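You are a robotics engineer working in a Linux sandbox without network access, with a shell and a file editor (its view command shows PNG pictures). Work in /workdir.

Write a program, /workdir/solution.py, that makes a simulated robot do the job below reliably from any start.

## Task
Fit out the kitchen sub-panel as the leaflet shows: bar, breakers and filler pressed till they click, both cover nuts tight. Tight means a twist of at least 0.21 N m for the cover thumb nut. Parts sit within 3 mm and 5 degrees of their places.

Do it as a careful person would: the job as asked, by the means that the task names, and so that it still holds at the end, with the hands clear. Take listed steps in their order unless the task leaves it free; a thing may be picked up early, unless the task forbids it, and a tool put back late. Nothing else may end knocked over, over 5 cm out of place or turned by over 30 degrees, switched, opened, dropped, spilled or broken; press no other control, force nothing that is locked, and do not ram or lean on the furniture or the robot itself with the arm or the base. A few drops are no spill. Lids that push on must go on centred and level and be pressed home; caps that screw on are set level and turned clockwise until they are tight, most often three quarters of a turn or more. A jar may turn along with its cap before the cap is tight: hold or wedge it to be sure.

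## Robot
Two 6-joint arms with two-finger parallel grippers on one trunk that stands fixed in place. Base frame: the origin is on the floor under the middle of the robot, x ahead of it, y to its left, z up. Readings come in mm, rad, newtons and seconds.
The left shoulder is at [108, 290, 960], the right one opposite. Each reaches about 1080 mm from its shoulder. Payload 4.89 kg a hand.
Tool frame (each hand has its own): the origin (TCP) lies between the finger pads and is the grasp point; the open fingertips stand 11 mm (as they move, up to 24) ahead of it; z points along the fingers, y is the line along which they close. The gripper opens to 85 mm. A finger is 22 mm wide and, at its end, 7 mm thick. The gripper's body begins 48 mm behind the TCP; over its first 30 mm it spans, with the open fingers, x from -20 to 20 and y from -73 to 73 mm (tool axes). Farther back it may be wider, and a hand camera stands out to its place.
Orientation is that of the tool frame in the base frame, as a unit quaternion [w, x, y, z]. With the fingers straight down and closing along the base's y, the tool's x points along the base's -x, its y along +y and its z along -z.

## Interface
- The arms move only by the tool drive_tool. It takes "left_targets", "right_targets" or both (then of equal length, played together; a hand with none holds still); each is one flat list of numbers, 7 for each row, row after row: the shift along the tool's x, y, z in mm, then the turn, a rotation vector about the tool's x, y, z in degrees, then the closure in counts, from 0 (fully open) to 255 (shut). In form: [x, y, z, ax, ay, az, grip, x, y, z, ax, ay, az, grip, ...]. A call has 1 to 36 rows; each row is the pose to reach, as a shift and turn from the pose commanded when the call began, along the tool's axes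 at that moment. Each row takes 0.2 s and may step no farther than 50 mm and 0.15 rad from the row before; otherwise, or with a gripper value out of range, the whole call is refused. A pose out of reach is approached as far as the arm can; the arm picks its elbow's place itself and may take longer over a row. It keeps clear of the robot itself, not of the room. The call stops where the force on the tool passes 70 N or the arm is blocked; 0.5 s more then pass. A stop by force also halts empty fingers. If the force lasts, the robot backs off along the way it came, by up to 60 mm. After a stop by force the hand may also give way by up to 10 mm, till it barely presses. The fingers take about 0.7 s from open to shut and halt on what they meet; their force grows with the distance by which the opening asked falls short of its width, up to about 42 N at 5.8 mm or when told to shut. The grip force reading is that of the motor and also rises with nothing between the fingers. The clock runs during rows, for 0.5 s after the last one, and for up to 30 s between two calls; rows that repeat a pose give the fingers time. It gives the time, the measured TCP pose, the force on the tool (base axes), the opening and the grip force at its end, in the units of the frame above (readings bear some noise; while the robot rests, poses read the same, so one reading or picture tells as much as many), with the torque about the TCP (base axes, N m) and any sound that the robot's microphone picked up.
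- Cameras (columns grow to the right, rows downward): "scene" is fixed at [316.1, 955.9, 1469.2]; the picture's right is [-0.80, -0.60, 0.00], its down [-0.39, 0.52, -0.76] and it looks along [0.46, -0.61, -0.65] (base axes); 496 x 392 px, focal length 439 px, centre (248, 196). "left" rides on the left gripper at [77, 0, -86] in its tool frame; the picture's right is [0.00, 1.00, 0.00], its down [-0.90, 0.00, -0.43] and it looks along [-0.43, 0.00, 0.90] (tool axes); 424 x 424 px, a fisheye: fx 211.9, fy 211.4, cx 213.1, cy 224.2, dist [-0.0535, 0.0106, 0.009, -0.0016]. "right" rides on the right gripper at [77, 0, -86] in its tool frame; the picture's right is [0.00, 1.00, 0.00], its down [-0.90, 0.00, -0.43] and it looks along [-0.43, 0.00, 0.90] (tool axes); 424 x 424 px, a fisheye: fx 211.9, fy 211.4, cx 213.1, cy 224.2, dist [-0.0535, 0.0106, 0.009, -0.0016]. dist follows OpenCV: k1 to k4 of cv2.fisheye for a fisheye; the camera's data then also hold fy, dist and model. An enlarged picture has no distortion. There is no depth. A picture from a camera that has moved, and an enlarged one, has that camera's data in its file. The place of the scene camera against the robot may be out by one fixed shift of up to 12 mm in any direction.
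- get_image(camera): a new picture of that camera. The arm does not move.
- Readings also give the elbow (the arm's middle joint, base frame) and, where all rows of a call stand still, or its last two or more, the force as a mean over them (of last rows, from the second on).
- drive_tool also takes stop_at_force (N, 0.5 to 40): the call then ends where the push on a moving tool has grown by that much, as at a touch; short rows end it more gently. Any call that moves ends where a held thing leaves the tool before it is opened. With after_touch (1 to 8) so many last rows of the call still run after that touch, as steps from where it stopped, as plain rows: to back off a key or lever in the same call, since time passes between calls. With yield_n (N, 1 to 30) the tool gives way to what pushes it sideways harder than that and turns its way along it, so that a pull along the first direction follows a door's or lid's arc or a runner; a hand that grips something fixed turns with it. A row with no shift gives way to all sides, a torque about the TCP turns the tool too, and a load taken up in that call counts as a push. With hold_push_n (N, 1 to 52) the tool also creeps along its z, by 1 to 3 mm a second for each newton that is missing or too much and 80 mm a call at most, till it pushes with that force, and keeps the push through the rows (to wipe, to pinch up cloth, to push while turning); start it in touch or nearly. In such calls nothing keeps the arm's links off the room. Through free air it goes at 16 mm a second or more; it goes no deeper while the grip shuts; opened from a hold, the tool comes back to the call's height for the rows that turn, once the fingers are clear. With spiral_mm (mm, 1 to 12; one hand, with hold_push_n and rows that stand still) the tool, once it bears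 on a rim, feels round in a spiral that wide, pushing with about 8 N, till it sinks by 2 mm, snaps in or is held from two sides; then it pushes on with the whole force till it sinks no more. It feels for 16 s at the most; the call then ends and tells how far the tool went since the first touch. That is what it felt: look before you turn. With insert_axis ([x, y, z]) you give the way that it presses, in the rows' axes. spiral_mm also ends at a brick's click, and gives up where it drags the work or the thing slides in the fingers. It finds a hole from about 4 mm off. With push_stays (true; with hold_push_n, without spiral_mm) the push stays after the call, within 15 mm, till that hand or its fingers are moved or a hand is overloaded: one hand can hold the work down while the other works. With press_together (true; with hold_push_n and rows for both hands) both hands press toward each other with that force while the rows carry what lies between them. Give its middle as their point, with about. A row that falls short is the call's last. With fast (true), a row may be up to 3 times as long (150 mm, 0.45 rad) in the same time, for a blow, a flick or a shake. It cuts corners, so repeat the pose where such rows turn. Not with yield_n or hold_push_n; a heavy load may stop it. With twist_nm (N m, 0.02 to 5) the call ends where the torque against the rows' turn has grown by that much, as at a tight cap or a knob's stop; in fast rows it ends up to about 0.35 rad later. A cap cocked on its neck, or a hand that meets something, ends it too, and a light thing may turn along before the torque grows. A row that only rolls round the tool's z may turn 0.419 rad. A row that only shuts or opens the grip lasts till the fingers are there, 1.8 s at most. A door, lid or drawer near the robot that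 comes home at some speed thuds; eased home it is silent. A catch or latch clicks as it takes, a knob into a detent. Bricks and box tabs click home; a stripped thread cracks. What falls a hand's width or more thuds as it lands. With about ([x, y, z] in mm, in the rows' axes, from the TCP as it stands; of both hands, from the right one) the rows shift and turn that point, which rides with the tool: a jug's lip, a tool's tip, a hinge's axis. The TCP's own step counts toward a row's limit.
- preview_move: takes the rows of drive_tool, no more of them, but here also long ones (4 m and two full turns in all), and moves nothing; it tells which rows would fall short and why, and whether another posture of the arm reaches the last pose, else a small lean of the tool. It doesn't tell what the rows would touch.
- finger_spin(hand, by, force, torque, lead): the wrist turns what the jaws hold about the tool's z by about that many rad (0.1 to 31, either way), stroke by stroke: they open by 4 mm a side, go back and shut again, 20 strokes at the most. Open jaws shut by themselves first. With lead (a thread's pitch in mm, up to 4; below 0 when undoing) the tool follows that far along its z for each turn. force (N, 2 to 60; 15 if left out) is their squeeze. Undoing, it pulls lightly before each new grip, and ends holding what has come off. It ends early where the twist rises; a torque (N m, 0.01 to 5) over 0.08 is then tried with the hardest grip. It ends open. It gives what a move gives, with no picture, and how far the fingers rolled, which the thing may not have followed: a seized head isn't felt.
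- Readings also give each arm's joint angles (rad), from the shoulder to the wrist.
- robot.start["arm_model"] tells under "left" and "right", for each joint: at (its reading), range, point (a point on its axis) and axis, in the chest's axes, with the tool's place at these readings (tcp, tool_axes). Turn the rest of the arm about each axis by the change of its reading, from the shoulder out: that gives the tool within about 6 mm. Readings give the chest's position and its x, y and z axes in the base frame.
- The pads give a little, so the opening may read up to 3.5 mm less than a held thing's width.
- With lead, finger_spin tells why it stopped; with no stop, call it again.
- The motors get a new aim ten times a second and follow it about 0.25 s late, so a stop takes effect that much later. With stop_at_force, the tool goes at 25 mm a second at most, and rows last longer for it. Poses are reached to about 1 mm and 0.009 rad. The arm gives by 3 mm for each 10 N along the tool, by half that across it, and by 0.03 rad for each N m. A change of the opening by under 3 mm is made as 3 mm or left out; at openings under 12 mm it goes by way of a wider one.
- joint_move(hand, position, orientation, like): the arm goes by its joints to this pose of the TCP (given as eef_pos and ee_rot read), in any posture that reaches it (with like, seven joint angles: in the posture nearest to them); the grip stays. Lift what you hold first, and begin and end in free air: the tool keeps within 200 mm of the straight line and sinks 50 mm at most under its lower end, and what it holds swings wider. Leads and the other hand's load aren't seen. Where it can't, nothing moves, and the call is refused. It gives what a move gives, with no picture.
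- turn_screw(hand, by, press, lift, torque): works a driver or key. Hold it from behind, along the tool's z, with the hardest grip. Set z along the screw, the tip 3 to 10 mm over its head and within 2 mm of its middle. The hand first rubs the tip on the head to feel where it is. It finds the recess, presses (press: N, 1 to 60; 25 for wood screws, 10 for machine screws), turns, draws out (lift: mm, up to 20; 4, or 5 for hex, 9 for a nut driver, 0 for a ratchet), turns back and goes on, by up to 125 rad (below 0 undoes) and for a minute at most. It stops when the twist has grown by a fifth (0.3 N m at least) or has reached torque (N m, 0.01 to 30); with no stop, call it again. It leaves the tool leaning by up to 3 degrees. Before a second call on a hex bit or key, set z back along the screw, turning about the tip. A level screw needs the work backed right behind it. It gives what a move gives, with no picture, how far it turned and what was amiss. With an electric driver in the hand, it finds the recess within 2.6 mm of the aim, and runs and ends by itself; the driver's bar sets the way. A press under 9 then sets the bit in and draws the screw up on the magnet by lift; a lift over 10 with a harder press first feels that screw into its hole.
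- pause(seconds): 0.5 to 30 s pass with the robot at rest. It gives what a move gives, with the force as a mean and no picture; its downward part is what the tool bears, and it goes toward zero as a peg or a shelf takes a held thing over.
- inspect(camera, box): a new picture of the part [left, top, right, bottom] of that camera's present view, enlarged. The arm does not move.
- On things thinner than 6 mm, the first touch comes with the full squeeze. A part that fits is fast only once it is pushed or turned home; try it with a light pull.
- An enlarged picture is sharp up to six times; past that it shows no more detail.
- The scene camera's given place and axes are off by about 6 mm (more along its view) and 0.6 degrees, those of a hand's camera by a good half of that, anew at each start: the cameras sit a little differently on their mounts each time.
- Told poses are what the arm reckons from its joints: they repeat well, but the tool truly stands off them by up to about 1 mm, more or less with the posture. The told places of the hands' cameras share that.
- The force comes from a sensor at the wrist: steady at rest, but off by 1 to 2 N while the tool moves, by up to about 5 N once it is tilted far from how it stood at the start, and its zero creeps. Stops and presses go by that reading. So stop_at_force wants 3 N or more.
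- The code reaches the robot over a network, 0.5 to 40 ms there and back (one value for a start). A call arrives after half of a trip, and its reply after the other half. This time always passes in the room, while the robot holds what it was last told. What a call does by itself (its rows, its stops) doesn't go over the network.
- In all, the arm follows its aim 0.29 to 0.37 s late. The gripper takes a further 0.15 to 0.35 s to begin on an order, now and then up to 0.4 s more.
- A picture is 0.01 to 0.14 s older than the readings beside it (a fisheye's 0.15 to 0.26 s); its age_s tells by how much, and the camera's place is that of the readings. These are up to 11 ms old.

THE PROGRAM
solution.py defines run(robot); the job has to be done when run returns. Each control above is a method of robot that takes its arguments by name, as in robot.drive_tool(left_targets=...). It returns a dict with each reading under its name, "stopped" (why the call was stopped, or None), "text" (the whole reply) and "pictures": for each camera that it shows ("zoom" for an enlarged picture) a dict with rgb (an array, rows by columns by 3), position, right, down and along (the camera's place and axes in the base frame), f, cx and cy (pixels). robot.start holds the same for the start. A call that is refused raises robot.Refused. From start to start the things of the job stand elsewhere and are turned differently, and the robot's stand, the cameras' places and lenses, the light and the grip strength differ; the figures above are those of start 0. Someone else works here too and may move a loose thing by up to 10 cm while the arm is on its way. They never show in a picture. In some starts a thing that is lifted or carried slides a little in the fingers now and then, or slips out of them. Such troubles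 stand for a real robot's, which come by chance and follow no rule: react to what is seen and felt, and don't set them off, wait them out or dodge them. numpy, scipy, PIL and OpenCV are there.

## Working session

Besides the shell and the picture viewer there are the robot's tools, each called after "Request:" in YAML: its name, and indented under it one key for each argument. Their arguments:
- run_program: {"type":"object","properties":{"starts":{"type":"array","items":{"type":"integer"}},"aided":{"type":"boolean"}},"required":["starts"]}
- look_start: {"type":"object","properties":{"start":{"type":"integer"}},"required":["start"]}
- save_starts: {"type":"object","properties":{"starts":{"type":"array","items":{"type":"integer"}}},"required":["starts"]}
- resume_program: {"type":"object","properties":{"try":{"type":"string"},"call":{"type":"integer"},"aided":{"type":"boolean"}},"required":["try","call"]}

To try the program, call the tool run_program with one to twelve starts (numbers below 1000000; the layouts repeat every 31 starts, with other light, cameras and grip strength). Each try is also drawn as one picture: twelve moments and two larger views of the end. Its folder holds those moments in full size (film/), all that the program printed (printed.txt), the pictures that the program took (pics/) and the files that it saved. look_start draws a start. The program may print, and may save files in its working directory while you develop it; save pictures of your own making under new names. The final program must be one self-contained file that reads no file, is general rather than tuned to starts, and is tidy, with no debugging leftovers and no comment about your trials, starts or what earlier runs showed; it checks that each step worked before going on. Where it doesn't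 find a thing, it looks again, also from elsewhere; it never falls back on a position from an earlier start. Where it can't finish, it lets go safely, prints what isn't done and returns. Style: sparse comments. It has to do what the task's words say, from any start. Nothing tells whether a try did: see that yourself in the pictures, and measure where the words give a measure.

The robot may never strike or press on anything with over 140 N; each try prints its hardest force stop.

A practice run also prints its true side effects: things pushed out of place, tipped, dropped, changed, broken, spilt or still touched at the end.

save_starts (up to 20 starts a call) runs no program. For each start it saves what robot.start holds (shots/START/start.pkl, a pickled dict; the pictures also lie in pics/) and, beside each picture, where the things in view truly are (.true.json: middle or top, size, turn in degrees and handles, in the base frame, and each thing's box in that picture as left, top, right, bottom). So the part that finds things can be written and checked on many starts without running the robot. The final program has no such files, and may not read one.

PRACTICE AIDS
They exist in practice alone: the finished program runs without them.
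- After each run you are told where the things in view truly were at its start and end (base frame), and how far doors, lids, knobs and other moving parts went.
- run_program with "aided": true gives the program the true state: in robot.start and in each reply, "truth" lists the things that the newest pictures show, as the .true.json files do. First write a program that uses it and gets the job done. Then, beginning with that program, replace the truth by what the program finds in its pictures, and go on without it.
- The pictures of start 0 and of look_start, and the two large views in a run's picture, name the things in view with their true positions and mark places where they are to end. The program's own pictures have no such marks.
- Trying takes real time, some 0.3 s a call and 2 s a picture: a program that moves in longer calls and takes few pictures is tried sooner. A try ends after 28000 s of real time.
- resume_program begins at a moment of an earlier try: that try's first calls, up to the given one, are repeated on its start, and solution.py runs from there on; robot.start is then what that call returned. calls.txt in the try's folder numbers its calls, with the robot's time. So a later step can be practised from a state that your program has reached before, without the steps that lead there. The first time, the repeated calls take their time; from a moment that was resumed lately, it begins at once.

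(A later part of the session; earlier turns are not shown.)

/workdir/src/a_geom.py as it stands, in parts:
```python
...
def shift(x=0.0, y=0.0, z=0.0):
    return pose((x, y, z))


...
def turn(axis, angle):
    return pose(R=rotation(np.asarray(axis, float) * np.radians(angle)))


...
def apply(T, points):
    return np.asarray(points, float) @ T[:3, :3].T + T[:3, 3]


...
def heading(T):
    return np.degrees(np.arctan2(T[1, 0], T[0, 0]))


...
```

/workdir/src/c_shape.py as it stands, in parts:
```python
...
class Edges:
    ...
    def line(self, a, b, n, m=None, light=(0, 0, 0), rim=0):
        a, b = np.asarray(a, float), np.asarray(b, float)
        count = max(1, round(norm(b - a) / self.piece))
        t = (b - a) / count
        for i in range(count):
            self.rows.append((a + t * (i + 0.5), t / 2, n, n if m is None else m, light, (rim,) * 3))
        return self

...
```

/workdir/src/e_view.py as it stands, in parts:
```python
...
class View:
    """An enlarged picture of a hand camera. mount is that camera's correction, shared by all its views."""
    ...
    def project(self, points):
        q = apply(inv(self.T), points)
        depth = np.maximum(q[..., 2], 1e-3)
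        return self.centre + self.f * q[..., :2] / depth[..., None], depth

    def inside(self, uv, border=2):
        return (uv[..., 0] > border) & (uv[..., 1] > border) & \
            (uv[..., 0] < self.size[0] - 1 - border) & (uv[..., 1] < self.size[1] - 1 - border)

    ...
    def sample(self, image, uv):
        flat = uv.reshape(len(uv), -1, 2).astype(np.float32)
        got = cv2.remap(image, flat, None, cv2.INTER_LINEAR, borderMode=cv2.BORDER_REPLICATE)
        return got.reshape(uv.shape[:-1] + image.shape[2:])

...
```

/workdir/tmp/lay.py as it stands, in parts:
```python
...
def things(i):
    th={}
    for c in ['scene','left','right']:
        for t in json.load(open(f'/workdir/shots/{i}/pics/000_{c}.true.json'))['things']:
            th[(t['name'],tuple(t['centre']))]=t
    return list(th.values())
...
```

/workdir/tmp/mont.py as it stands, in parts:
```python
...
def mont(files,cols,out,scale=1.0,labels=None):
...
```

```bash
cd /workdir; cat tmp/dims.py; echo -------; cat tmp/dims2.py; echo ------; cat tmp/lay.py; echo -----; cat tmp/mont.py; echo ----; cat solution.py
```

```text
import sys;sys.path.insert(0,'/workdir/tmp')
from dev import *
from e_view import *
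from mont import mont
def fitdims(items,views,P0,free_view=.4,sched=(3,2,2,1.2,1.2,.8,.8,.8),verbose=True,fixpose=(),mountfree=True,fs=1e-6):
    """items: list of [builder(P)->(edges,solid), T, view ids]"""
    keys=[k for k in P0 if not k.startswith('_')];P=dict(P0)
    grp={};gs=[]
    for i in sorted({i for it in items for i in it[2]}):
        if not gs or gap(gs[-1],views[i].told)[0]>1: gs.append(views[i].told.copy())
        grp[i]=len(gs)-1
    nk,ni,ng=len(keys),len(items),len(gs);N=nk+6*ni+6+6*ng+1
    acc=np.zeros(N)
    for reach in sched:
        Hs=np.zeros((N,N));g=np.zeros(N);allr=[]
        for n,(build,T,ids) in enumerate(items):
            E,S=build(P);dP=[]
            for k in keys:
                Q=dict(P);Q[k]+=1e-3;E2=build(Q)[0]
                dP.append((E2.p-E.p)/1e-3 if E2.p.shape==E.p.shape else 0*E.p)
            dP=np.array(dP)@T[:3,:3].T
            scr=Boxes.join([b(P)[1].at(t).grown(-.3) for m,(b,t,_) in enumerate(items) if m!=n])
            for vi in ids:
                v=views[vi];i=v.visible(E,S,T,scr)
                if len(i)<3: continue
                X,m,r,w=v.match(E,i,T,reach)
                J=np.zeros((len(i),N));J[:,:nk]=np.einsum('kij,ij->ik',dP[:,i],m)
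                J[:,nk+6*n:nk+6*n+6]=np.c_[m,np.cross(X-T[:3,3],m)]
                C=v.T;Jc=-np.c_[m@C[:3,:3],np.cross(X-C[:3,3],m)@C[:3,:3]]
                J[:,nk+6*ni:nk+6*ni+6]=Jc;o=nk+6*ni+6+6*grp[vi];J[:,o:o+6]=Jc
                q=apply(inv(C),X);J[:,-1]=(q[:,:2]*(m@C[:3,:3])[:,:2]).sum(1)
                allr+=list(r[w>0]);w=w/(1+(r/(reach*.3))**2)**2/.5**2
                Hs+=J.T@(J*w[:,None]);g+=J.T@(w*r)
        sig=np.r_[np.full(nk,3.),np.concatenate([[5,5,5,.1,.1,.1] if n not in fixpose else [1e-3]*3+[1e-5]*3 for n in range(ni)]),np.array([3,3,3,.01,.01,.01])*(1 if mountfree else 1e-4),np.tile([free_view]*3+[free_view/300]*3,ng),fs]
        pri=acc.copy();pri[:nk+6*ni]=0
        st=-np.linalg.solve(Hs+np.diag(sig**-2),g+pri/sig**2);acc+=st
        for k,s in zip(keys,st): P[k]+=s
        for n,it in enumerate(items): it[1]=nudge(it[1],st[nk+6*n:nk+6*n+6],it[1][:3,3])
        s=st[nk+6*ni:];M=views[items[0][2][0]].mount;M[:]=M@pose(s[:3],rotation(s[3:6]))
        for vi,gi in grp.items():
            views[vi].f*=1+st[-1]
            e=s[6+6*gi:12+6*gi];views[vi].told=views[vi].told@pose(e[:3],rotation(e[3:]))
    sd=np.sqrt(np.diag(np.linalg.inv(Hs+np.diag(sig**-2))))
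    if verbose:
        print('med|r| %.3f n %d'%(np.median(np.abs(allr)),len(allr)),'mount',M[:3,3].round(2),np.degrees(rotvec(M)).round(3),'view sd',(acc[nk+6*ni+6:-1].reshape(-1,6).std(0)*[1,1,1,57,57,57]).round(2),'f',acc[-1])
        print(' '.join('%s=%.2f%s'%(k,P[k],'?' if s>.3 else '') for k,s in zip(keys,sd)))
        for it in items: print(it[1][:3,3].round(2),np.degrees(rotvec(it[1])).round(2))
    return P
def draw(v,things,scale=2,gamma=.7):
    im=cv2.resize((255*(np.clip(v.image,0,255)/255)**gamma).astype(np.uint8)[:,:,::-1],None,fx=scale,fy=scale,interpolation=cv2.INTER_CUBIC)
    for E,S,T in things:
        i=v.visible(E,S,T,Boxes())
        for s in (-.4,.4):
          for u in v.project(apply(T,E.p[i]+s*E.t[i]))[0]:
            cv2.circle(im,tuple(((u+.5)*scale*16-8).astype(int)),12,(0,255,255),-1,cv2.LINE_AA,4)
    return im
-------
from dims import *
V=pickle.load(open('/workdir/tmp/cal0.pkl','rb'))
mount=pose([-1.76,2.67,.64],rotation(np.array([1.53,-.69,-1.76])/300))
views=[View(v,mount) for v in V]
def box(P):
    E=Edges(8);pit=P['pit']
    for k0,k1 in [(0,2)]+[(k,k+1) for k in range(2,10)]:
        if k0!=6: E.patch(P['l0'],P['l1'],(5-k1)*pit+P['lg'],(5-k0)*pit-P['lg'],P['_lz'],1)
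    for s in (-1,1):
        E.wall(P['sx'],s*P['sy']+P['syo'],P['_sz0'],P['_sz1'],P['sr'])
        E.polygon([(P['sx']+P['hr']*np.cos(a),s*P['sy']+P['syo']+P['hr']*np.sin(a),P['hexz']) for a in np.arange(6)*np.pi/3],1)
    E.piece=12
    E.block(P['h0'],P['h1'],-P['hy'],P['hy'],3,P['hz'],foot=False).patch(P['p0'],P['p1'],-P['py'],P['py'],P['hz'])
    E.patch(P['bx0'],P['bx1'],P['by0'],P['by1'],P['bh'],1).patch(P['bx0']+P['wt'],P['bx1']-P['wt'],P['by0']+P['wt'],P['by1']-P['wt'],P['bh'],-1)
    E.line((P['bx0'],-150,P['bz']),(P['bx0'],150,P['bz']),-EX,light=EZ).line((-90,P['by0'],P['bz']),(90,P['by0'],P['bz']),-EY,light=EZ)
    for k in range(10):
        y=(4.5-k)*pit+P['ty'];E.patch(P['t0'],P['t1'],y-P['tw'],y+P['tw'],P['tz'],1)
    S=Boxes.spans([(-95,-93,-155,155,0,58),(93,95,-155,155,0,58),(-95,95,153,155,0,58),(-95,95,-155,-153,0,58),(46,70,-72,72,0,27),(-95,95,-155,155,0,2)]+[(39,53,s*132-7,s*132+7,0,58) for s in(-1,1)])
    return E.done(),S
def cover(P):
    E=Edges(12).patch(-P['cx'],P['cx'],-P['cy'],P['cy'],2,1).patch(P['w0'],P['w1'],-P['wy'],P['wy'],2,-1)
    for s in (-1,1): E.ring(np.array([P['ox'],s*P['oy'],2]),EZ,P['or'],8,-1)
    hs=(P['g0'],P['g1'],-P['gy'],P['gy'],2,P['gz'])
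    E.piece=7;E.block(*hs,bevel=1.5).patch(P['q0'],P['q1'],-P['qy'],P['qy'],2,1)
    return E.done(),Boxes.spans([hs])
def brk(w):
  def f(P):
    a=(-P['kx'],P['kx'],-P[w],P[w],0,P['kz']);b=(P['c0'],P['c1'],-P[w]+P['ci'],P[w]-P['ci'],P['kz'],P['cz']);c=(P['u0'],P['u1'],-P[w]+P['ui'],P[w]-P['ui'],P['cz'],P['uz'])
    return Edges().block(*a).block(*b,bevel=1.5).block(*c,bevel=1.2).done(),Boxes.spans([a,b,c])
  return f
def bar(P):
    a=(-P['nx'],P['nx'],-P['ny'],P['ny'],0,P['nz']);E=Edges(9).block(*a)
    for k in range(10):
        for s in (-1,1): E.ring(np.array([s*P['nx'],(k-4.5)*P['np'],P['nh']]),s*EX,P['nr'],6,-1)
    return E.done(),Boxes.spans([a])
def fil(P):
    a=(-P['f0'],P['f0'],-P['fy0'],P['fy0'],0,P['fz0']);b=(-P['f1'],P['f1'],-P['fy1'],P['fy1'],P['fz0'],P['fz1']);c=(-P['f2'],P['f2'],-P['fy2'],P['fy2'],P['fz1'],P['fz2'])
    return Edges().block(*a).block(*b).block(*c,bevel=1.5).done(),Boxes.spans([a,b,c])
def nut(P):
    E=Edges()
    for s in(-1,1): E.ring(s*EZ*P['mh'],s*EZ,P['mr'],20,wall=True).ring(s*EZ*P['mh'],s*EZ,P['mo'],8,-1)
    return E.wall(0,0,-P['mh'],P['mh'],P['mr']).done(),Boxes.spans([(-9.5,9.5,-9.5,9.5,-8,8)])
P=dict(pit=25.4,l0=14.8,l1=31.5,lg=.7,_lz=24,sx=45.5,sy=132,syo=0,_sz0=61,_sz1=72,sr=3,hr=8,hexz=59,h0=46.5,h1=70,hy=72,hz=28,p0=51.7,p1=65,py=66,t0=-24,t1=-6,tw=.8,tz=24.5,ty=0,bx0=-95,bx1=95,by0=-155,by1=155,bh=58.5,wt=3,bz=0,
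 cx=95,cy=155,w0=-55,w1=-10,wy=128,ox=45.5,oy=132,g0=12,g1=24,gy=30,gz=28,q0=50,q1=76,qy=75,kx=37,w1_=12.4,w2_=25,kz=46,c0=-22,c1=22,ci=.2,cz=62,u0=6,u1=14,ui=6,uz=69,
 nx=6,ny=65,nz=20,np=12,nh=12,nr=2.6,f0=22,fy0=12,fz0=9,f1=27,fy1=12,fz1=12,f2=8,fy2=12,fz2=30,mh=8,mr=13.8,mo=3.2,**{'or':3.5})
lie=lambda x,y,z,h,s,c: shift(x,y,z)@turn(EZ,h)@turn(EX,s*90)@shift(0,0,-c)
items=[[box,shift(857.5,359.5,753)@turn(EZ,-.4),list(range(42))],[cover,shift(812,653,766)@turn(EZ,89.6),list(range(42,62))],
 [brk('w2_'),shift(804,5,754),list(range(79,84))],[brk('w1_'),shift(805,80,754),list(range(79,84))],[brk('w1_'),shift(661,272,754)@turn(EZ,90),list(range(68,79))],
 [brk('w1_'),lie(713,171,766.4,116,-1,34.5),list(range(74,79))],
 [bar,shift(684,448,760)@turn(EZ,85)@turn(EY,-90)@shift(0,0,-10),list(range(62,68))],[fil,shift(693,521,754),list(range(62,68))],[nut,shift(909,4,762),list(range(84,88))]]
import sys
P=fitdims(items,views,P,sched=(4,4,3,3,2,2,1.2,1.2,.8,.8,.8),fs=float(sys.argv[1]))
pickle.dump((mount,[it[1] for it in items],P),open('/workdir/tmp/fit0.pkl','wb'))
mont([draw(views[i],[b(P)+(T,) for b,T,ids in items if i in ids],scale=1.5) for i in (42,63,65,75,81,85)],3,'/workdir/tmp/m.png')
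------
import json,pickle,numpy as np
def things(i):
    th={}
    for c in ['scene','left','right']:
        for t in json.load(open(f'/workdir/shots/{i}/pics/000_{c}.true.json'))['things']:
            th[(t['name'],tuple(t['centre']))]=t
    return list(th.values())
if __name__=='__main__':
  sh={'forty':'40','groun':'GF','twent':'20','fifte':'15','neutr':'BAR','cover':'nut','fille':'FIL'}
  for i in range(31):
    T=things(i); b=[t for t in T if t['name']=='sub-panel box'][0]
    s=[];n=0
    for t in T:
        k=sh.get(t['name'][:5])
        if not k: continue
        n+=1
        c=np.array(t['centre'])-[b['centre'][0],b['centre'][1],754]
        if t['tilt']==0 and abs(t['yaw']-b['yaw'])<=1 and k not in('nut','BAR'): continue
        if k=='nut' and t['tilt']==0: s.append(f"n({c[0]:.0f},{c[1]:.0f},{c[2]:.0f})"); continue
        s.append(f"{k}({c[0]:.0f},{c[1]:.0f},{c[2]:.0f} y{t['yaw']:.0f} t{t['tilt']})")
    print(i,n,' '.join(s))
-----
import sys,cv2,numpy as np
def mont(files,cols,out,scale=1.0,labels=None):
    ims=[cv2.imread(f) if isinstance(f,str) else f for f in files]
    ims=[cv2.resize(i,None,fx=scale,fy=scale,interpolation=cv2.INTER_CUBIC if scale>1 else cv2.INTER_AREA) for i in ims]
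    h=max(i.shape[0] for i in ims);w=max(i.shape[1] for i in ims)
    rows=(len(ims)+cols-1)//cols
    M=np.zeros((rows*h,cols*w,3),np.uint8)
    for k,i in enumerate(ims):
        i=i.copy()
        if labels: cv2.putText(i,str(labels[k]),(3,14),0,0.5,(0,255,255),1)
        M[k//cols*h:k//cols*h+i.shape[0],k%cols*w:k%cols*w+i.shape[1]]=i
    cv2.imwrite(out,M)
if __name__=='__main__':
    fs=sys.argv[4:]
    mont(fs,int(sys.argv[2]),sys.argv[1],float(sys.argv[3]),[f.split('/')[-1][:-4] for f in fs])
----
import sys; sys.path.insert(0,'/workdir/tmp')
from dev import *
def run(robot):
    L=H(robot,'left'); R=H(robot,'right',L.sh)
    mount,Ts,P=pickle.load(open('/workdir/tmp/fit0.pkl','rb'))
    def flat(T,z): return shift(T[0,3],T[1,3],z)@turn(EZ,heading(T))
    B=flat(Ts[0]@shift(.93),752.9)
    def cnt(w): return int(np.clip((85.2-w)*3,0,255))
    def fine(T): L.go(T,hold=2,tag='fine')
    up=lambda h,T: shift(0,0,h)@T
    X=Ts[6]; print(X.round(2))
    G=frame([-4+fingertip(20),0,10],-EX,EY)
    if (X@G)[0,0]>0: G=G@turn(EZ,180)
    L.go(up(120,X@G),g=cnt(34));L.go(X@G,step=15);L.grip(255);L.go(up(130,X@G));L.zoom(apply(L.T,[0,0,20]),120,'bar')
    d=unit(np.array([.65,.76,0]))
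    TL=frame([720,180,905],-EZ,d)
    L.go(TL);L.go(TL);Xh=L.T@inv(G);c=apply(Xh,[0,0,10])
    TR=frame(c-d*(45+fingertip(20)),d,EZ)
    R.go(TR@shift(0,0,-60),g=cnt(40));R.zoom(c,90,'r');R.go(TR,step=15);R.grip(255);L.rep('both');L.grip(cnt(36));L.go(up(70,TL))
    g=inv(R.T)@Xh
    TR2=max([TR@turn(EZ,a) for a in (90,-90)],key=lambda T:(T@g)[2,2])
    R.go(TR2);Xh=R.T@g;L.zoom(c,70,'upright');R.zoom(c,70,'r')
    G=frame([0,0,9+fingertip(12)],-EZ,EY)
    if (Xh@G)[:3,0]@d<0: G=G@turn(EZ,180)
    L.go(Xh@G,g=cnt(30),step=15);L.grip(255);R.rep('both');R.grip(cnt(40));R.go(TR2@shift(0,0,-100));L.zoom(apply(L.T,[0,0,20]),120,'bar')
    S=B@shift(58,0,0)
    L.go(up(90,shift(-20)@S@G));fine(up(45,S@G));L.zoom(apply(S,[0,0,30]),120,'over');L.go(up(10,S@G),stop_at_force=5,tag='touch')
    L.rel(shift(),hold=10,hold_push_n=35,tag='push');L.zoom(apply(S,[0,0,30]),120,'in')
    L.rel(shift(0,0,-10),hold=2);L.grip(cnt(22));L.rel(shift(0,0,-90),n=4)
    print([t for t in L.zoom(apply(S,[0,0,30]),100,'in')['truth'] if 'bar' in t['name']])
    X=flat(Ts[1],765.2);G=shift(19.3,0,5+fingertip(13))@turn(EZ,90)@DOWN
    L.go(up(150,X@G),g=cnt(35));fine(up(40,X@G));L.go(X@G,step=10);L.grip(255);G=inv(X)@L.T;L.go(up(140,X@G),step=20);L.zoom(apply(L.T,[0,0,30]),150,'cover')
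    L.go(up(140,B@G),step=20);fine(up(85,B@G));L.zoom(apply(L.T,[0,0,30]),150,'cover');L.go(up(50,B@G),stop_at_force=5,tag='touch');L.zoom(apply(L.T,[0,0,30]),150,'cover')
    L.grip(cnt(30));L.rel(shift(0,0,-90),n=4)
    print([t for t in L.zoom(apply(B,[0,0,60]),120,'on')['truth'] if 'cover' in t['name']])
    X=shift(910.1,4.3,753.2)@turn(EZ,-25);G=shift(0,0,11)@turn(EY,-15)@shift(0,0,fingertip(27)-29)@shift(0,0,24)@DOWN
    L.go(shift(-20,0,150)@X@G,g=cnt(45));L.go(X@G@shift(0,0,-30));L.go(X@G,step=10); L.grip(255);L.go(X@G@shift(0,0,-130))
    X=shift(800,160,753.2)@turn(EZ,-25)@shift(40,40)
    X=shift(880,130,753.2)@turn(EZ,-25)
    L.go(X@G@shift(0,0,-130));L.go(up(20,X@G));L.go(up(-3,X@G),stop_at_force=4);L.grip(cnt(40));L.go(X@G@shift(0,0,-60))
    G=shift(0,0,5+fingertip(27))@DOWN
    L.go(up(40,X@G));L.go(X@G,step=10);L.grip(255);L.go(up(110,X@G));L.zoom(apply(L.T,[0,0,20]),50,'nut')
    S=B@shift(45,-132,0)
    L.go(up(100,S@G));fine(up(82,S@G));L.zoom(apply(L.T,[0,0,20]),50,'nut');L.go(up(55,S@G),stop_at_force=4,tag='touch');L.zoom(apply(L.T,[0,0,20]),50,'nut')
    L.rel(shift(),hold=6,hold_push_n=8,spiral_mm=3,tag='spiral')
    for k in range(4):
        L.sh['r']=robot.finger_spin(hand='left',by=25,force=25,torque=0.3,lead=1.0);L.rep('spin')
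        print([t for t in L.zoom(apply(L.T,[0,0,20]),50,'nut')['truth'] if 'nut' in t['name']])
    pickle.dump(L.log+R.log,open('views.pkl','wb'))
```

View /workdir/start0/pics/000_scene.png

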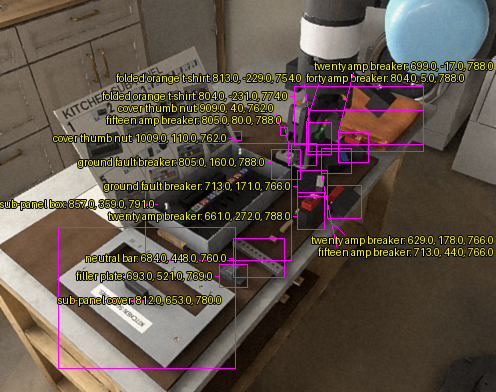

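```bash
cd /workdir; python3 tmp/lay.py | head -150
```

```text
0 12 GF(-144,-188,12 y26 t90) 20(-196,-87,34 y0 t0) 20(-228,-181,12 y180 t72) 15(-144,-315,12 y46 t90) BAR(-173,89,6 y-5 t90) n(152,-249,8) n(52,-355,8)
1 12 GF(-204,-149,12 y173 t90) 20(-174,-265,12 y84 t90) BAR(-189,18,11 y-59 t90) n(-154,-145,8) FIL(-186,135,12 y-119 t90) n(151,-357,8)
2 12 20(-185,-153,12 y67 t90) BAR(-194,-31,11 y-123 t98) n(148,-307,8) FIL(-176,107,12 y-173 t90) n(54,-355,8)
3 12 GF(-179,-179,12 y-87 t90) 15(-211,-81,13 y180 t88) BAR(-155,61,11 y-120 t92) n(55,-290,8) n(153,-262,8)
4 12 GF(-201,-171,12 y105 t90) 20(-127,-245,12 y22 t90) 20(-197,-363,12 y-175 t90) BAR(-163,-41,14 y-40 t85) n(156,-336,8) FIL(-172,127,12 y131 t90) n(-193,-218,8)
5 12 GF(-193,-140,12 y-95 t90) 20(-195,-373,12 y62 t90) BAR(-155,45,12 y62 t90) n(-201,-205,8) n(55,-355,8)
6 12 20(-214,-40,12 y172 t90) 15(-165,-158,12 y125 t90) BAR(-149,-27,11 y108 t90) n(61,-288,8) FIL(-135,132,12 y165 t90) n(-218,-283,8)
7 12 GF(-201,-214,12 y169 t90) 20(-225,-119,12 y-178 t90) BAR(-171,31,14 y-102 t90) n(-139,-157,8) FIL(-156,132,12 y132 t90) n(48,-356,8)
8 12 GF(-167,-158,12 y-45 t90) 20(-228,-84,12 y-175 t90) BAR(-155,60,11 y72 t90) n(57,-290,8) n(57,-355,8)
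9 12 GF(-154,-180,12 y108 t90) 20(-225,-250,12 y174 t90) BAR(-141,63,10 y-107 t55) n(-212,-70,8) n(54,-355,8)
10 12 GF(-140,-119,12 y-8 t90) BAR(-177,-44,14 y174 t89) n(51,-291,8) FIL(-163,137,12 y170 t90) n(149,-263,8)
11 12 GF(-178,-183,12 y-74 t90) 20(-156,-327,12 y100 t90) BAR(-183,-5,13 y-136 t97) n(54,-291,8) FIL(-201,74,12 y152 t90) n(53,-356,8)
12 12 GF(-192,-196,12 y170 t90) 15(-153,-255,12 y127 t90) 20(-145,-142,12 y-3 t90) BAR(-184,21,13 y119 t74) n(60,-289,8) FIL(-184,143,12 y-111 t90) n(61,-354,8)
13 12 GF(-156,-164,12 y38 t90) 20(-182,-270,12 y-89 t90) BAR(-140,-37,6 y-102 t90) n(55,-290,8) FIL(-178,108,12 y144 t90) n(55,-355,8)
14 12 GF(-144,-207,12 y-93 t90) 20(-151,-316,12 y-81 t90) GF(-130,-123,12 y164 t90) BAR(-204,-40,6 y-78 t90) n(55,-290,8) FIL(-187,134,12 y-113 t90) n(-222,-194,8)
15 12 GF(-156,-170,12 y-96 t90) 20(-163,-322,12 y80 t90) BAR(-155,69,6 y-68 t90) n(49,-291,8) n(48,-356,8)
16 12 GF(-137,-131,12 y2 t90) 20(-199,-326,12 y-61 t90) GF(-195,-181,12 y174 t90) 20(-122,-260,12 y172 t90) BAR(-196,20,6 y93 t90) n(55,-290,8) FIL(-143,8,12 y-117 t90) n(54,-355,8)
17 12 GF(-179,-155,12 y17 t90) 20(-166,-376,12 y-101 t90) BAR(-186,45,10 y-95 t118) n(64,-288,8) n(66,-353,8)
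18 12 GF(-177,-197,12 y158 t90) BAR(-178,-58,11 y-8 t126) n(58,-290,8) FIL(-140,104,12 y134 t90) n(58,-355,8)
19 12 20(-201,-290,12 y113 t90) 20(-195,-128,12 y-107 t90) BAR(-152,-7,6 y88 t90) n(55,-290,8) FIL(-142,145,12 y145 t90) n(153,-338,8)
20 12 GF(-178,-154,12 y130 t90) BAR(-181,-26,13 y132 t83) n(50,-291,8) FIL(-187,87,12 y-147 t90) n(49,-356,8)
21 12 40(-180,-146,25 y104 t90) GF(-222,-43,12 y175 t90) 20(-193,-330,12 y61 t90) 20(-145,-233,12 y106 t90) BAR(-170,-30,18 y-90 t0) n(55,-290,8) FIL(-135,147,12 y179 t90) n(54,-355,8)
22 12 GF(-198,-115,12 y-117 t90) GF(152,-341,12 y2 t90) BAR(-199,28,6 y71 t90) n(-169,-218,8) FIL(-193,123,12 y153 t90) nut(-240,-325,4 y-59 t90)
23 12 GF(-192,-184,12 y-127 t90) 20(-204,-101,12 y-121 t90) BAR(-141,-32,6 y83 t90) n(55,-290,8) FIL(-178,78,12 y160 t90) nut(-236,-284,2 y175 t34)
24 12 GF(-156,-152,12 y-47 t90) 20(-211,-95,12 y172 t90) 15(-232,-293,12 y-178 t90) 20(-161,-333,12 y-48 t90) BAR(-189,49,6 y-114 t90) n(52,-290,8) FIL(-124,160,12 y-167 t90) n(52,-355,8)
25 12 GF(-204,-164,12 y161 t90) 20(-227,-293,12 y-177 t90) GF(-140,-122,12 y126 t90) BAR(-172,-41,14 y14 t90) n(153,-258,8) FIL(-127,62,12 y-123 t90) n(54,-355,8)
26 12 15(-210,-272,12 y-86 t90) 20(-180,-143,12 y83 t90) BAR(-184,-14,13 y-112 t99) n(56,-290,8) FIL(-193,150,12 y-118 t90) n(-119,-249,8)
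27 12 GF(-194,-157,12 y42 t90) 20(-170,-319,12 y109 t90) 20(-206,-381,12 y-179 t90) BAR(-172,2,14 y139 t90) n(56,-290,8) FIL(-205,152,12 y-106 t90) n(56,-355,8)
28 12 GF(-225,-192,12 y128 t90) 20(-207,-263,12 y94 t90) BAR(-194,-41,11 y-51 t86) n(44,-292,8) FIL(-130,61,12 y-157 t90) n(41,-357,8)
29 12 BAR(-201,6,9 y66 t60) n(50,-291,8) FIL(-159,117,12 y-104 t90) n(-155,-155,8)
30 12 GF(-225,-236,13 y-180 t75) 15(-163,-150,12 y-85 t90) BAR(-177,-12,14 y-60 t99) n(55,-290,8) FIL(-175,123,12 y-162 t90) n(55,-355,8)
```

```bash
cd /workdir; cat > tmp/showv.py <<'E'
import sys,pickle,numpy as np
sys.path.insert(0,'/workdir/tmp')
from mont import mont
V=pickle.load(open(sys.argv[1],'rb'))
ids=[int(a) for a in sys.argv[4:]] or range(len(V))
mont([(255*(np.asarray(V[i]['rgb'])/255.)**.75).astype(np.uint8)[:,:,::-1] for i in ids],int(sys.argv[2]),'/workdir/tmp/m.png',float(sys.argv[3]),[f"{i} {V[i].get('tag','')}" for i in ids])
E
python3 tmp/showv.py tmp/cal0.pkl 4 1 0 5 42 63 68 70 72 75 77 81 85 86; python3 -c "
import pickle,numpy as np
V=pickle.load(open('/workdir/tmp/cal0.pkl','rb'))
for i in (0,5,42,63,68,70,72,75,77,81,85,86): print(i,V[i]['f'],np.round(V[i]['position']),np.round(V[i]['along'],2))
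"
```

```text
0 430.2 [ 782.  440. 1060.] [ 0.43 -0.   -0.9 ]
5 867.2 [672. 438. 997.] [ 0.77  0.   -0.64]
42 337.9 [ 714.  652. 1089.] [ 0.44  0.   -0.9 ]
63 644.3 [529. 480. 946.] [ 0.77 -0.   -0.64]
68 644.3 [610. 309. 996.] [ 0.43  0.   -0.9 ]
70 643.1 [681. 200. 980.] [-0.    0.58 -0.81]
72 643.7 [ 710.  303. 1004.] [-0.27  0.04 -0.96]
75 643.7 [519. 201. 954.] [ 0.77 -0.   -0.63]
77 643.7 [680. 310. 990.] [ 0.   -0.58 -0.81]
81 643.7 [ 804.  -60. 1001.] [ 0.01  0.58 -0.82]
85 1434.8 [729.   4. 922.] [ 0.83  0.   -0.55]
86 1431.7 [ 850. -105.  970.] [ 0.23  0.57 -0.78]
```

View /workdir/tmp/m.png

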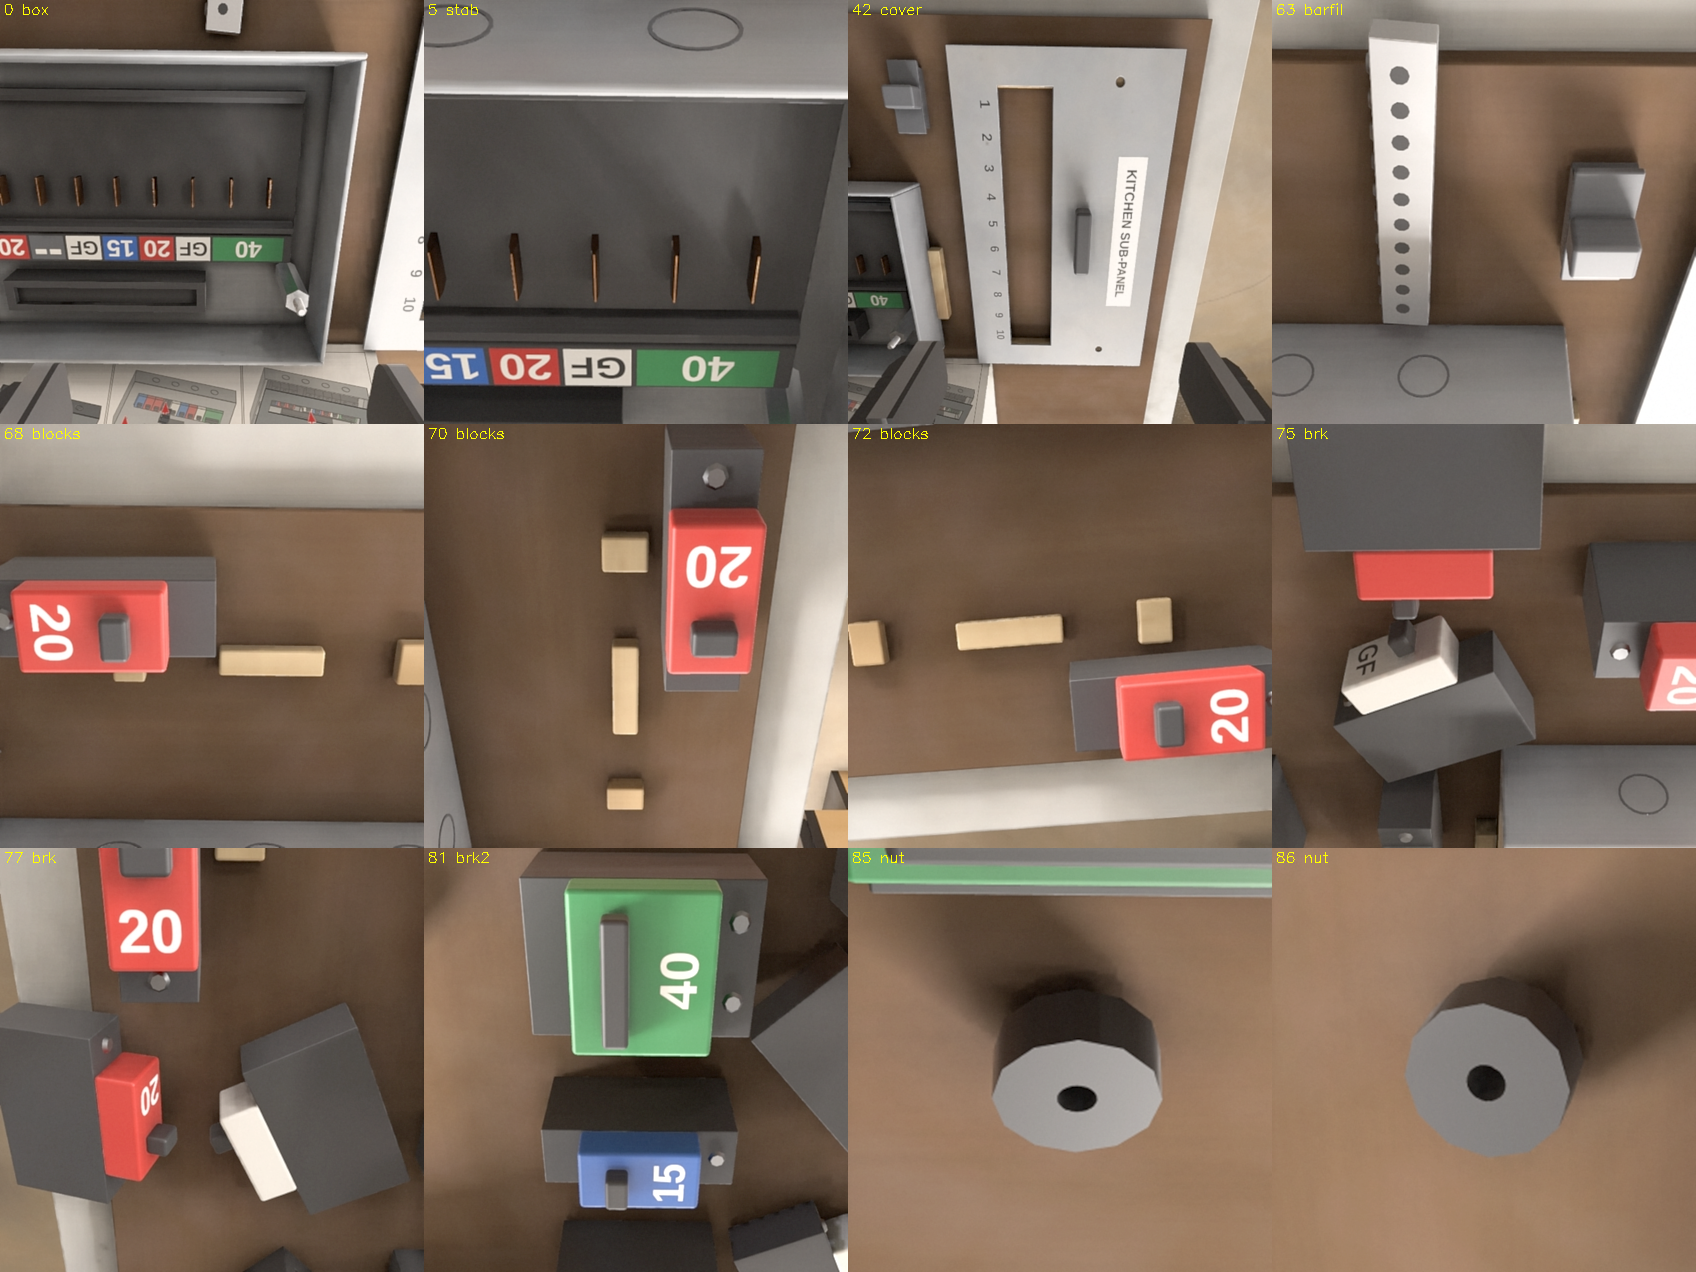

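```bash
cd /workdir; python3 - <<'E'
import sys,pickle,numpy as np
sys.path.insert(0,'tmp')
from lay import things
st=pickle.load(open('shots/0/start.pkl','rb'))
print(st.keys())
print(np.degrees(st['arm_model']['left']['range']).round(0).tolist())
print({k:v for k,v in st['pictures']['left'].items() if k!='rgb'})
import collections
names=collections.Counter()
for i in range(31):
    T=things(i); b=[t for t in T if t['name']=='sub-panel box'][0]
    s=[]
    for t in T:
        names[t['name']]+=1
        if any(k in t['name'] for k in ('shirt',)):
            c=np.array(t['centre'])-[b['centre'][0],b['centre'][1],754]
            s.append((c.astype(int).tolist(),t.get('size'),t['yaw']))
    if i<8: print(i,s)
print(names)
print([t for t in things(0) if t['name'].startswith(('sub-panel box','neutral'))])
for i in range(31):
    s=pickle.load(open(f'shots/{i}/start.pkl','rb')); print(i,s['left_eef_pos'],s['right_eef_pos'],end=' | ')
E
```

```text
dict_keys(['stopped', 'text', 'time', 'left_eef_pos', 'left_ee_rot', 'left_force', 'left_ft_torque', 'left_grip_width', 'left_gripper_force', 'left_joint angles', 'left_elbow', 'right_eef_pos', 'right_ee_rot', 'right_force', 'right_ft_torque', 'right_grip_width', 'right_gripper_force', 'right_joint angles', 'right_elbow', 'chest position', 'chest axes', 'pictures', 'arm_model'])
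[[-170.0, 170.0], [-95.0, 112.0], [0.0, 0.0], [2.0, 164.0], [-66.0, 273.0], [-170.0, 170.0], [-175.0, 175.0]]
{'position': array([ 490.5,  463.4, 1189.3]), 'right': array([5.e-04, 1.e+00, 2.e-04]), 'down': array([ 9.024e-01, -7.000e-04,  4.308e-01]), 'along': array([ 0.4308,  0.    , -0.9024]), 'f': 211.9, 'cx': 213.1, 'cy': 224.2, 'fy': 211.4, 'dist': array([-0.0535,  0.0106,  0.009 , -0.0016]), 'model': 'fisheye', 'age_s': 0.218}
0 [([-53, -590, 20], [286.0, 372.0, 20.0], -89.0), ([-44, -588, 0], [286.0, 372.0, 20.0], -91.0)]
1 [([-40, -580, 20], [286.0, 372.0, 20.0], -89.0), ([-31, -577, 0], [286.0, 372.0, 20.0], -91.0)]
2 []
3 [([-42, -577, 20], [286.0, 372.0, 20.0], -89.0), ([-33, -575, 0], [286.0, 372.0, 20.0], -91.0)]
4 [([-50, -598, 20], [286.0, 372.0, 20.0], -89.0)]
5 [([-41, -577, 20], [286.0, 372.0, 20.0], -89.0)]
6 []
7 [([-54, -588, 20], [286.0, 372.0, 20.0], -89.0), ([-45, -586, 0], [286.0, 372.0, 20.0], -91.0)]
Counter({'twenty amp breaker': 93, 'ground fault breaker': 62, 'fifteen amp breaker': 62, 'cover thumb nut': 62, 'folded orange t-shirt': 42, 'sub-panel box': 31, 'sub-panel cover': 31, 'forty amp breaker': 31, 'neutral bar': 31, 'filler plate': 31, 'panel layout board': 2})
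[{'name': 'sub-panel box', 'centre': [857.0, 359.0, 791.0], 'size': [310.0, 190.0, 74.0], 'yaw': -90.0, 'tilt': 0, 'foot_top_z': [754.0, 828.0], 'box': [294, 252, 401, 330]}, {'name': 'neutral bar', 'centre': [684.0, 448.0, 760.0], 'size': [130.0, 12.0, 20.0], 'yaw': -5.0, 'tilt': 90, 'foot_top_z': [754.0, 766.0], 'box': [375, 209, 398, 256]}]
0 [566.7, 463.5, 1104.0] [559.8, -21.3, 1036.7] | 1 [408.6, 435.7, 1113.4] [555.6, -76.8, 1013.9] | 2 [589.6, 443.5, 1076.5] [471.9, -43.7, 1100.9] | 3 [527.8, 547.5, 1074.7] [559.2, -36.3, 1043.9] | 4 [467.6, 516.9, 1061.3] [556.9, -62.6, 1103.3] | 5 [543.5, 570.2, 1102.5] [559.9, 28.6, 1087.7] | 6 [590.4, 455.9, 1079.8] [472.8, -37.2, 1111.5] | 7 [536.9, 480.1, 1010.8] [555.2, -74.9, 1077.4] | 8 [466.1, 387.2, 1026.2] [560.1, -18.5, 1020.1] | 9 [433.0, 418.8, 1038.8] [559.7, -24.2, 1097.9] | 10 [486.1, 546.9, 1075.5] [554.6, -75.0, 1065.6] | 11 [473.7, 369.9, 1076.0] [558.0, -54.4, 1045.2] | 12 [439.3, 434.2, 1074.2] [555.8, -69.5, 1015.3] | 13 [475.2, 472.4, 1069.7] [553.2, -87.6, 1094.0] | 14 [444.2, 419.9, 1026.4] [558.5, -45.9, 1043.6] | 15 [588.8, 542.5, 1098.0] [557.1, -63.2, 1075.1] | 16 [450.6, 416.9, 1048.9] [559.9, -33.2, 1032.6] | 17 [612.2, 512.0, 1114.3] [560.2, 15.8, 1054.9] | 18 [449.3, 425.0, 1082.2] [560.3, 9.0, 1050.7] | 19 [513.6, 481.6, 1064.0] [552.9, -91.8, 1058.1] | 20 [483.2, 493.0, 1110.5] [557.8, -51.8, 1041.5] | 21 [574.5, 508.3, 1093.1] [560.2, 18.8, 1031.1] | 22 [611.4, 439.1, 1033.9] [558.7, -41.6, 1049.8] | 23 [618.4, 518.8, 1031.4] [474.3, -7.4, 1097.2] | 24 [583.8, 505.1, 1107.9] [560.4, -7.3, 1044.5] | 25 [481.9, 361.8, 1058.1] [560.0, 14.6, 1070.6] | 26 [437.2, 475.6, 1044.4] [557.9, -52.6, 1052.0] | 27 [457.5, 392.2, 1043.4] [426.5, -505.0, 1111.6] | 28 [452.1, 441.7, 1065.8] [555.1, -75.8, 1097.8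] | 29 [457.4, 385.9, 1013.9] [474.7, 1.1, 1100.5] | 30 [473.1, 473.2, 1076.3] [553.8, -86.2, 1073.9] | 
```

```bash
cd /workdir; df -h . | tail -1; ls runs/010_start0 runs/010_start0/pics | head -30; cat > tmp/blocks.py <<'E'
from dims import *
V=pickle.load(open('/workdir/tmp/cal0.pkl','rb'))
mount,Ts,P=pickle.load(open('/workdir/tmp/fit0.pkl','rb'))
views=[View(v,mount) for v in V]
B=Ts[0]@shift(.93); print(B.round(2))
B=shift(B[0,3],B[1,3],753.2)@turn(EZ,heading(B))
def ortho(v,z,x0,x1,y0,y1,s=4):
    xs,ys=np.meshgrid(np.arange(x1*s,x0*s,-1)/s,np.arange(y1*s,y0*s,-1)/s,indexing='ij')
    uv,_=v.project(apply(B,np.stack([xs,ys,0*xs+z],-1)))
    im=v.sample(v.image,uv)*v.inside(uv)[...,None]
    im=(255*(np.clip(im,0,255)/255)**.7).astype(np.uint8)[:,:,::-1].copy()
    for x in range(x0,x1,10): cv2.line(im,(0,(x1-x)*s),(6,(x1-x)*s),(0,255,255)); cv2.putText(im,str(x),(8,(x1-x)*s+4),0,.35,(0,255,255))
    for y in range(y0,y1,20): cv2.line(im,((y1-y)*s,0),((y1-y)*s,6),(0,255,255)); cv2.putText(im,str(y),((y1-y)*s-8,18),0,.35,(0,255,255))
    return im
mont([ortho(views[i],z,-200,-140,-100,40) for i in (68,69,70,71,72,73) for z in (8,14)],2,'/workdir/tmp/m.png')
E
cd tmp; python3 blocks.py
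```

```text
/dev/vda        252G  1.7G   80G   3% /
runs/010_start0:
calls.txt
film
film.png
pics
printed.txt
solution.py
views.pkl

runs/010_start0/pics:
000_left.json
000_left.png
000_right.json
000_right.png
000_scene.json
000_scene.png
006_zoom.json
006_zoom.png
010_zoom.json
010_zoom.png
016_zoom.json
016_zoom.png
017_zoom.json
017_zoom.png
025_zoom.json
025_zoom.png
030_zoom.json
030_zoom.png
034_zoom.json
034_zoom.png
[[ 1.0000e+00  1.0000e-02 -0.0000e+00  8.5809e+02]
 [-1.0000e-02  1.0000e+00 -0.0000e+00  3.5974e+02]
 [ 0.0000e+00  0.0000e+00  1.0000e+00  7.5148e+02]
 [ 0.0000e+00  0.0000e+00  0.0000e+00  1.0000e+00]]
```

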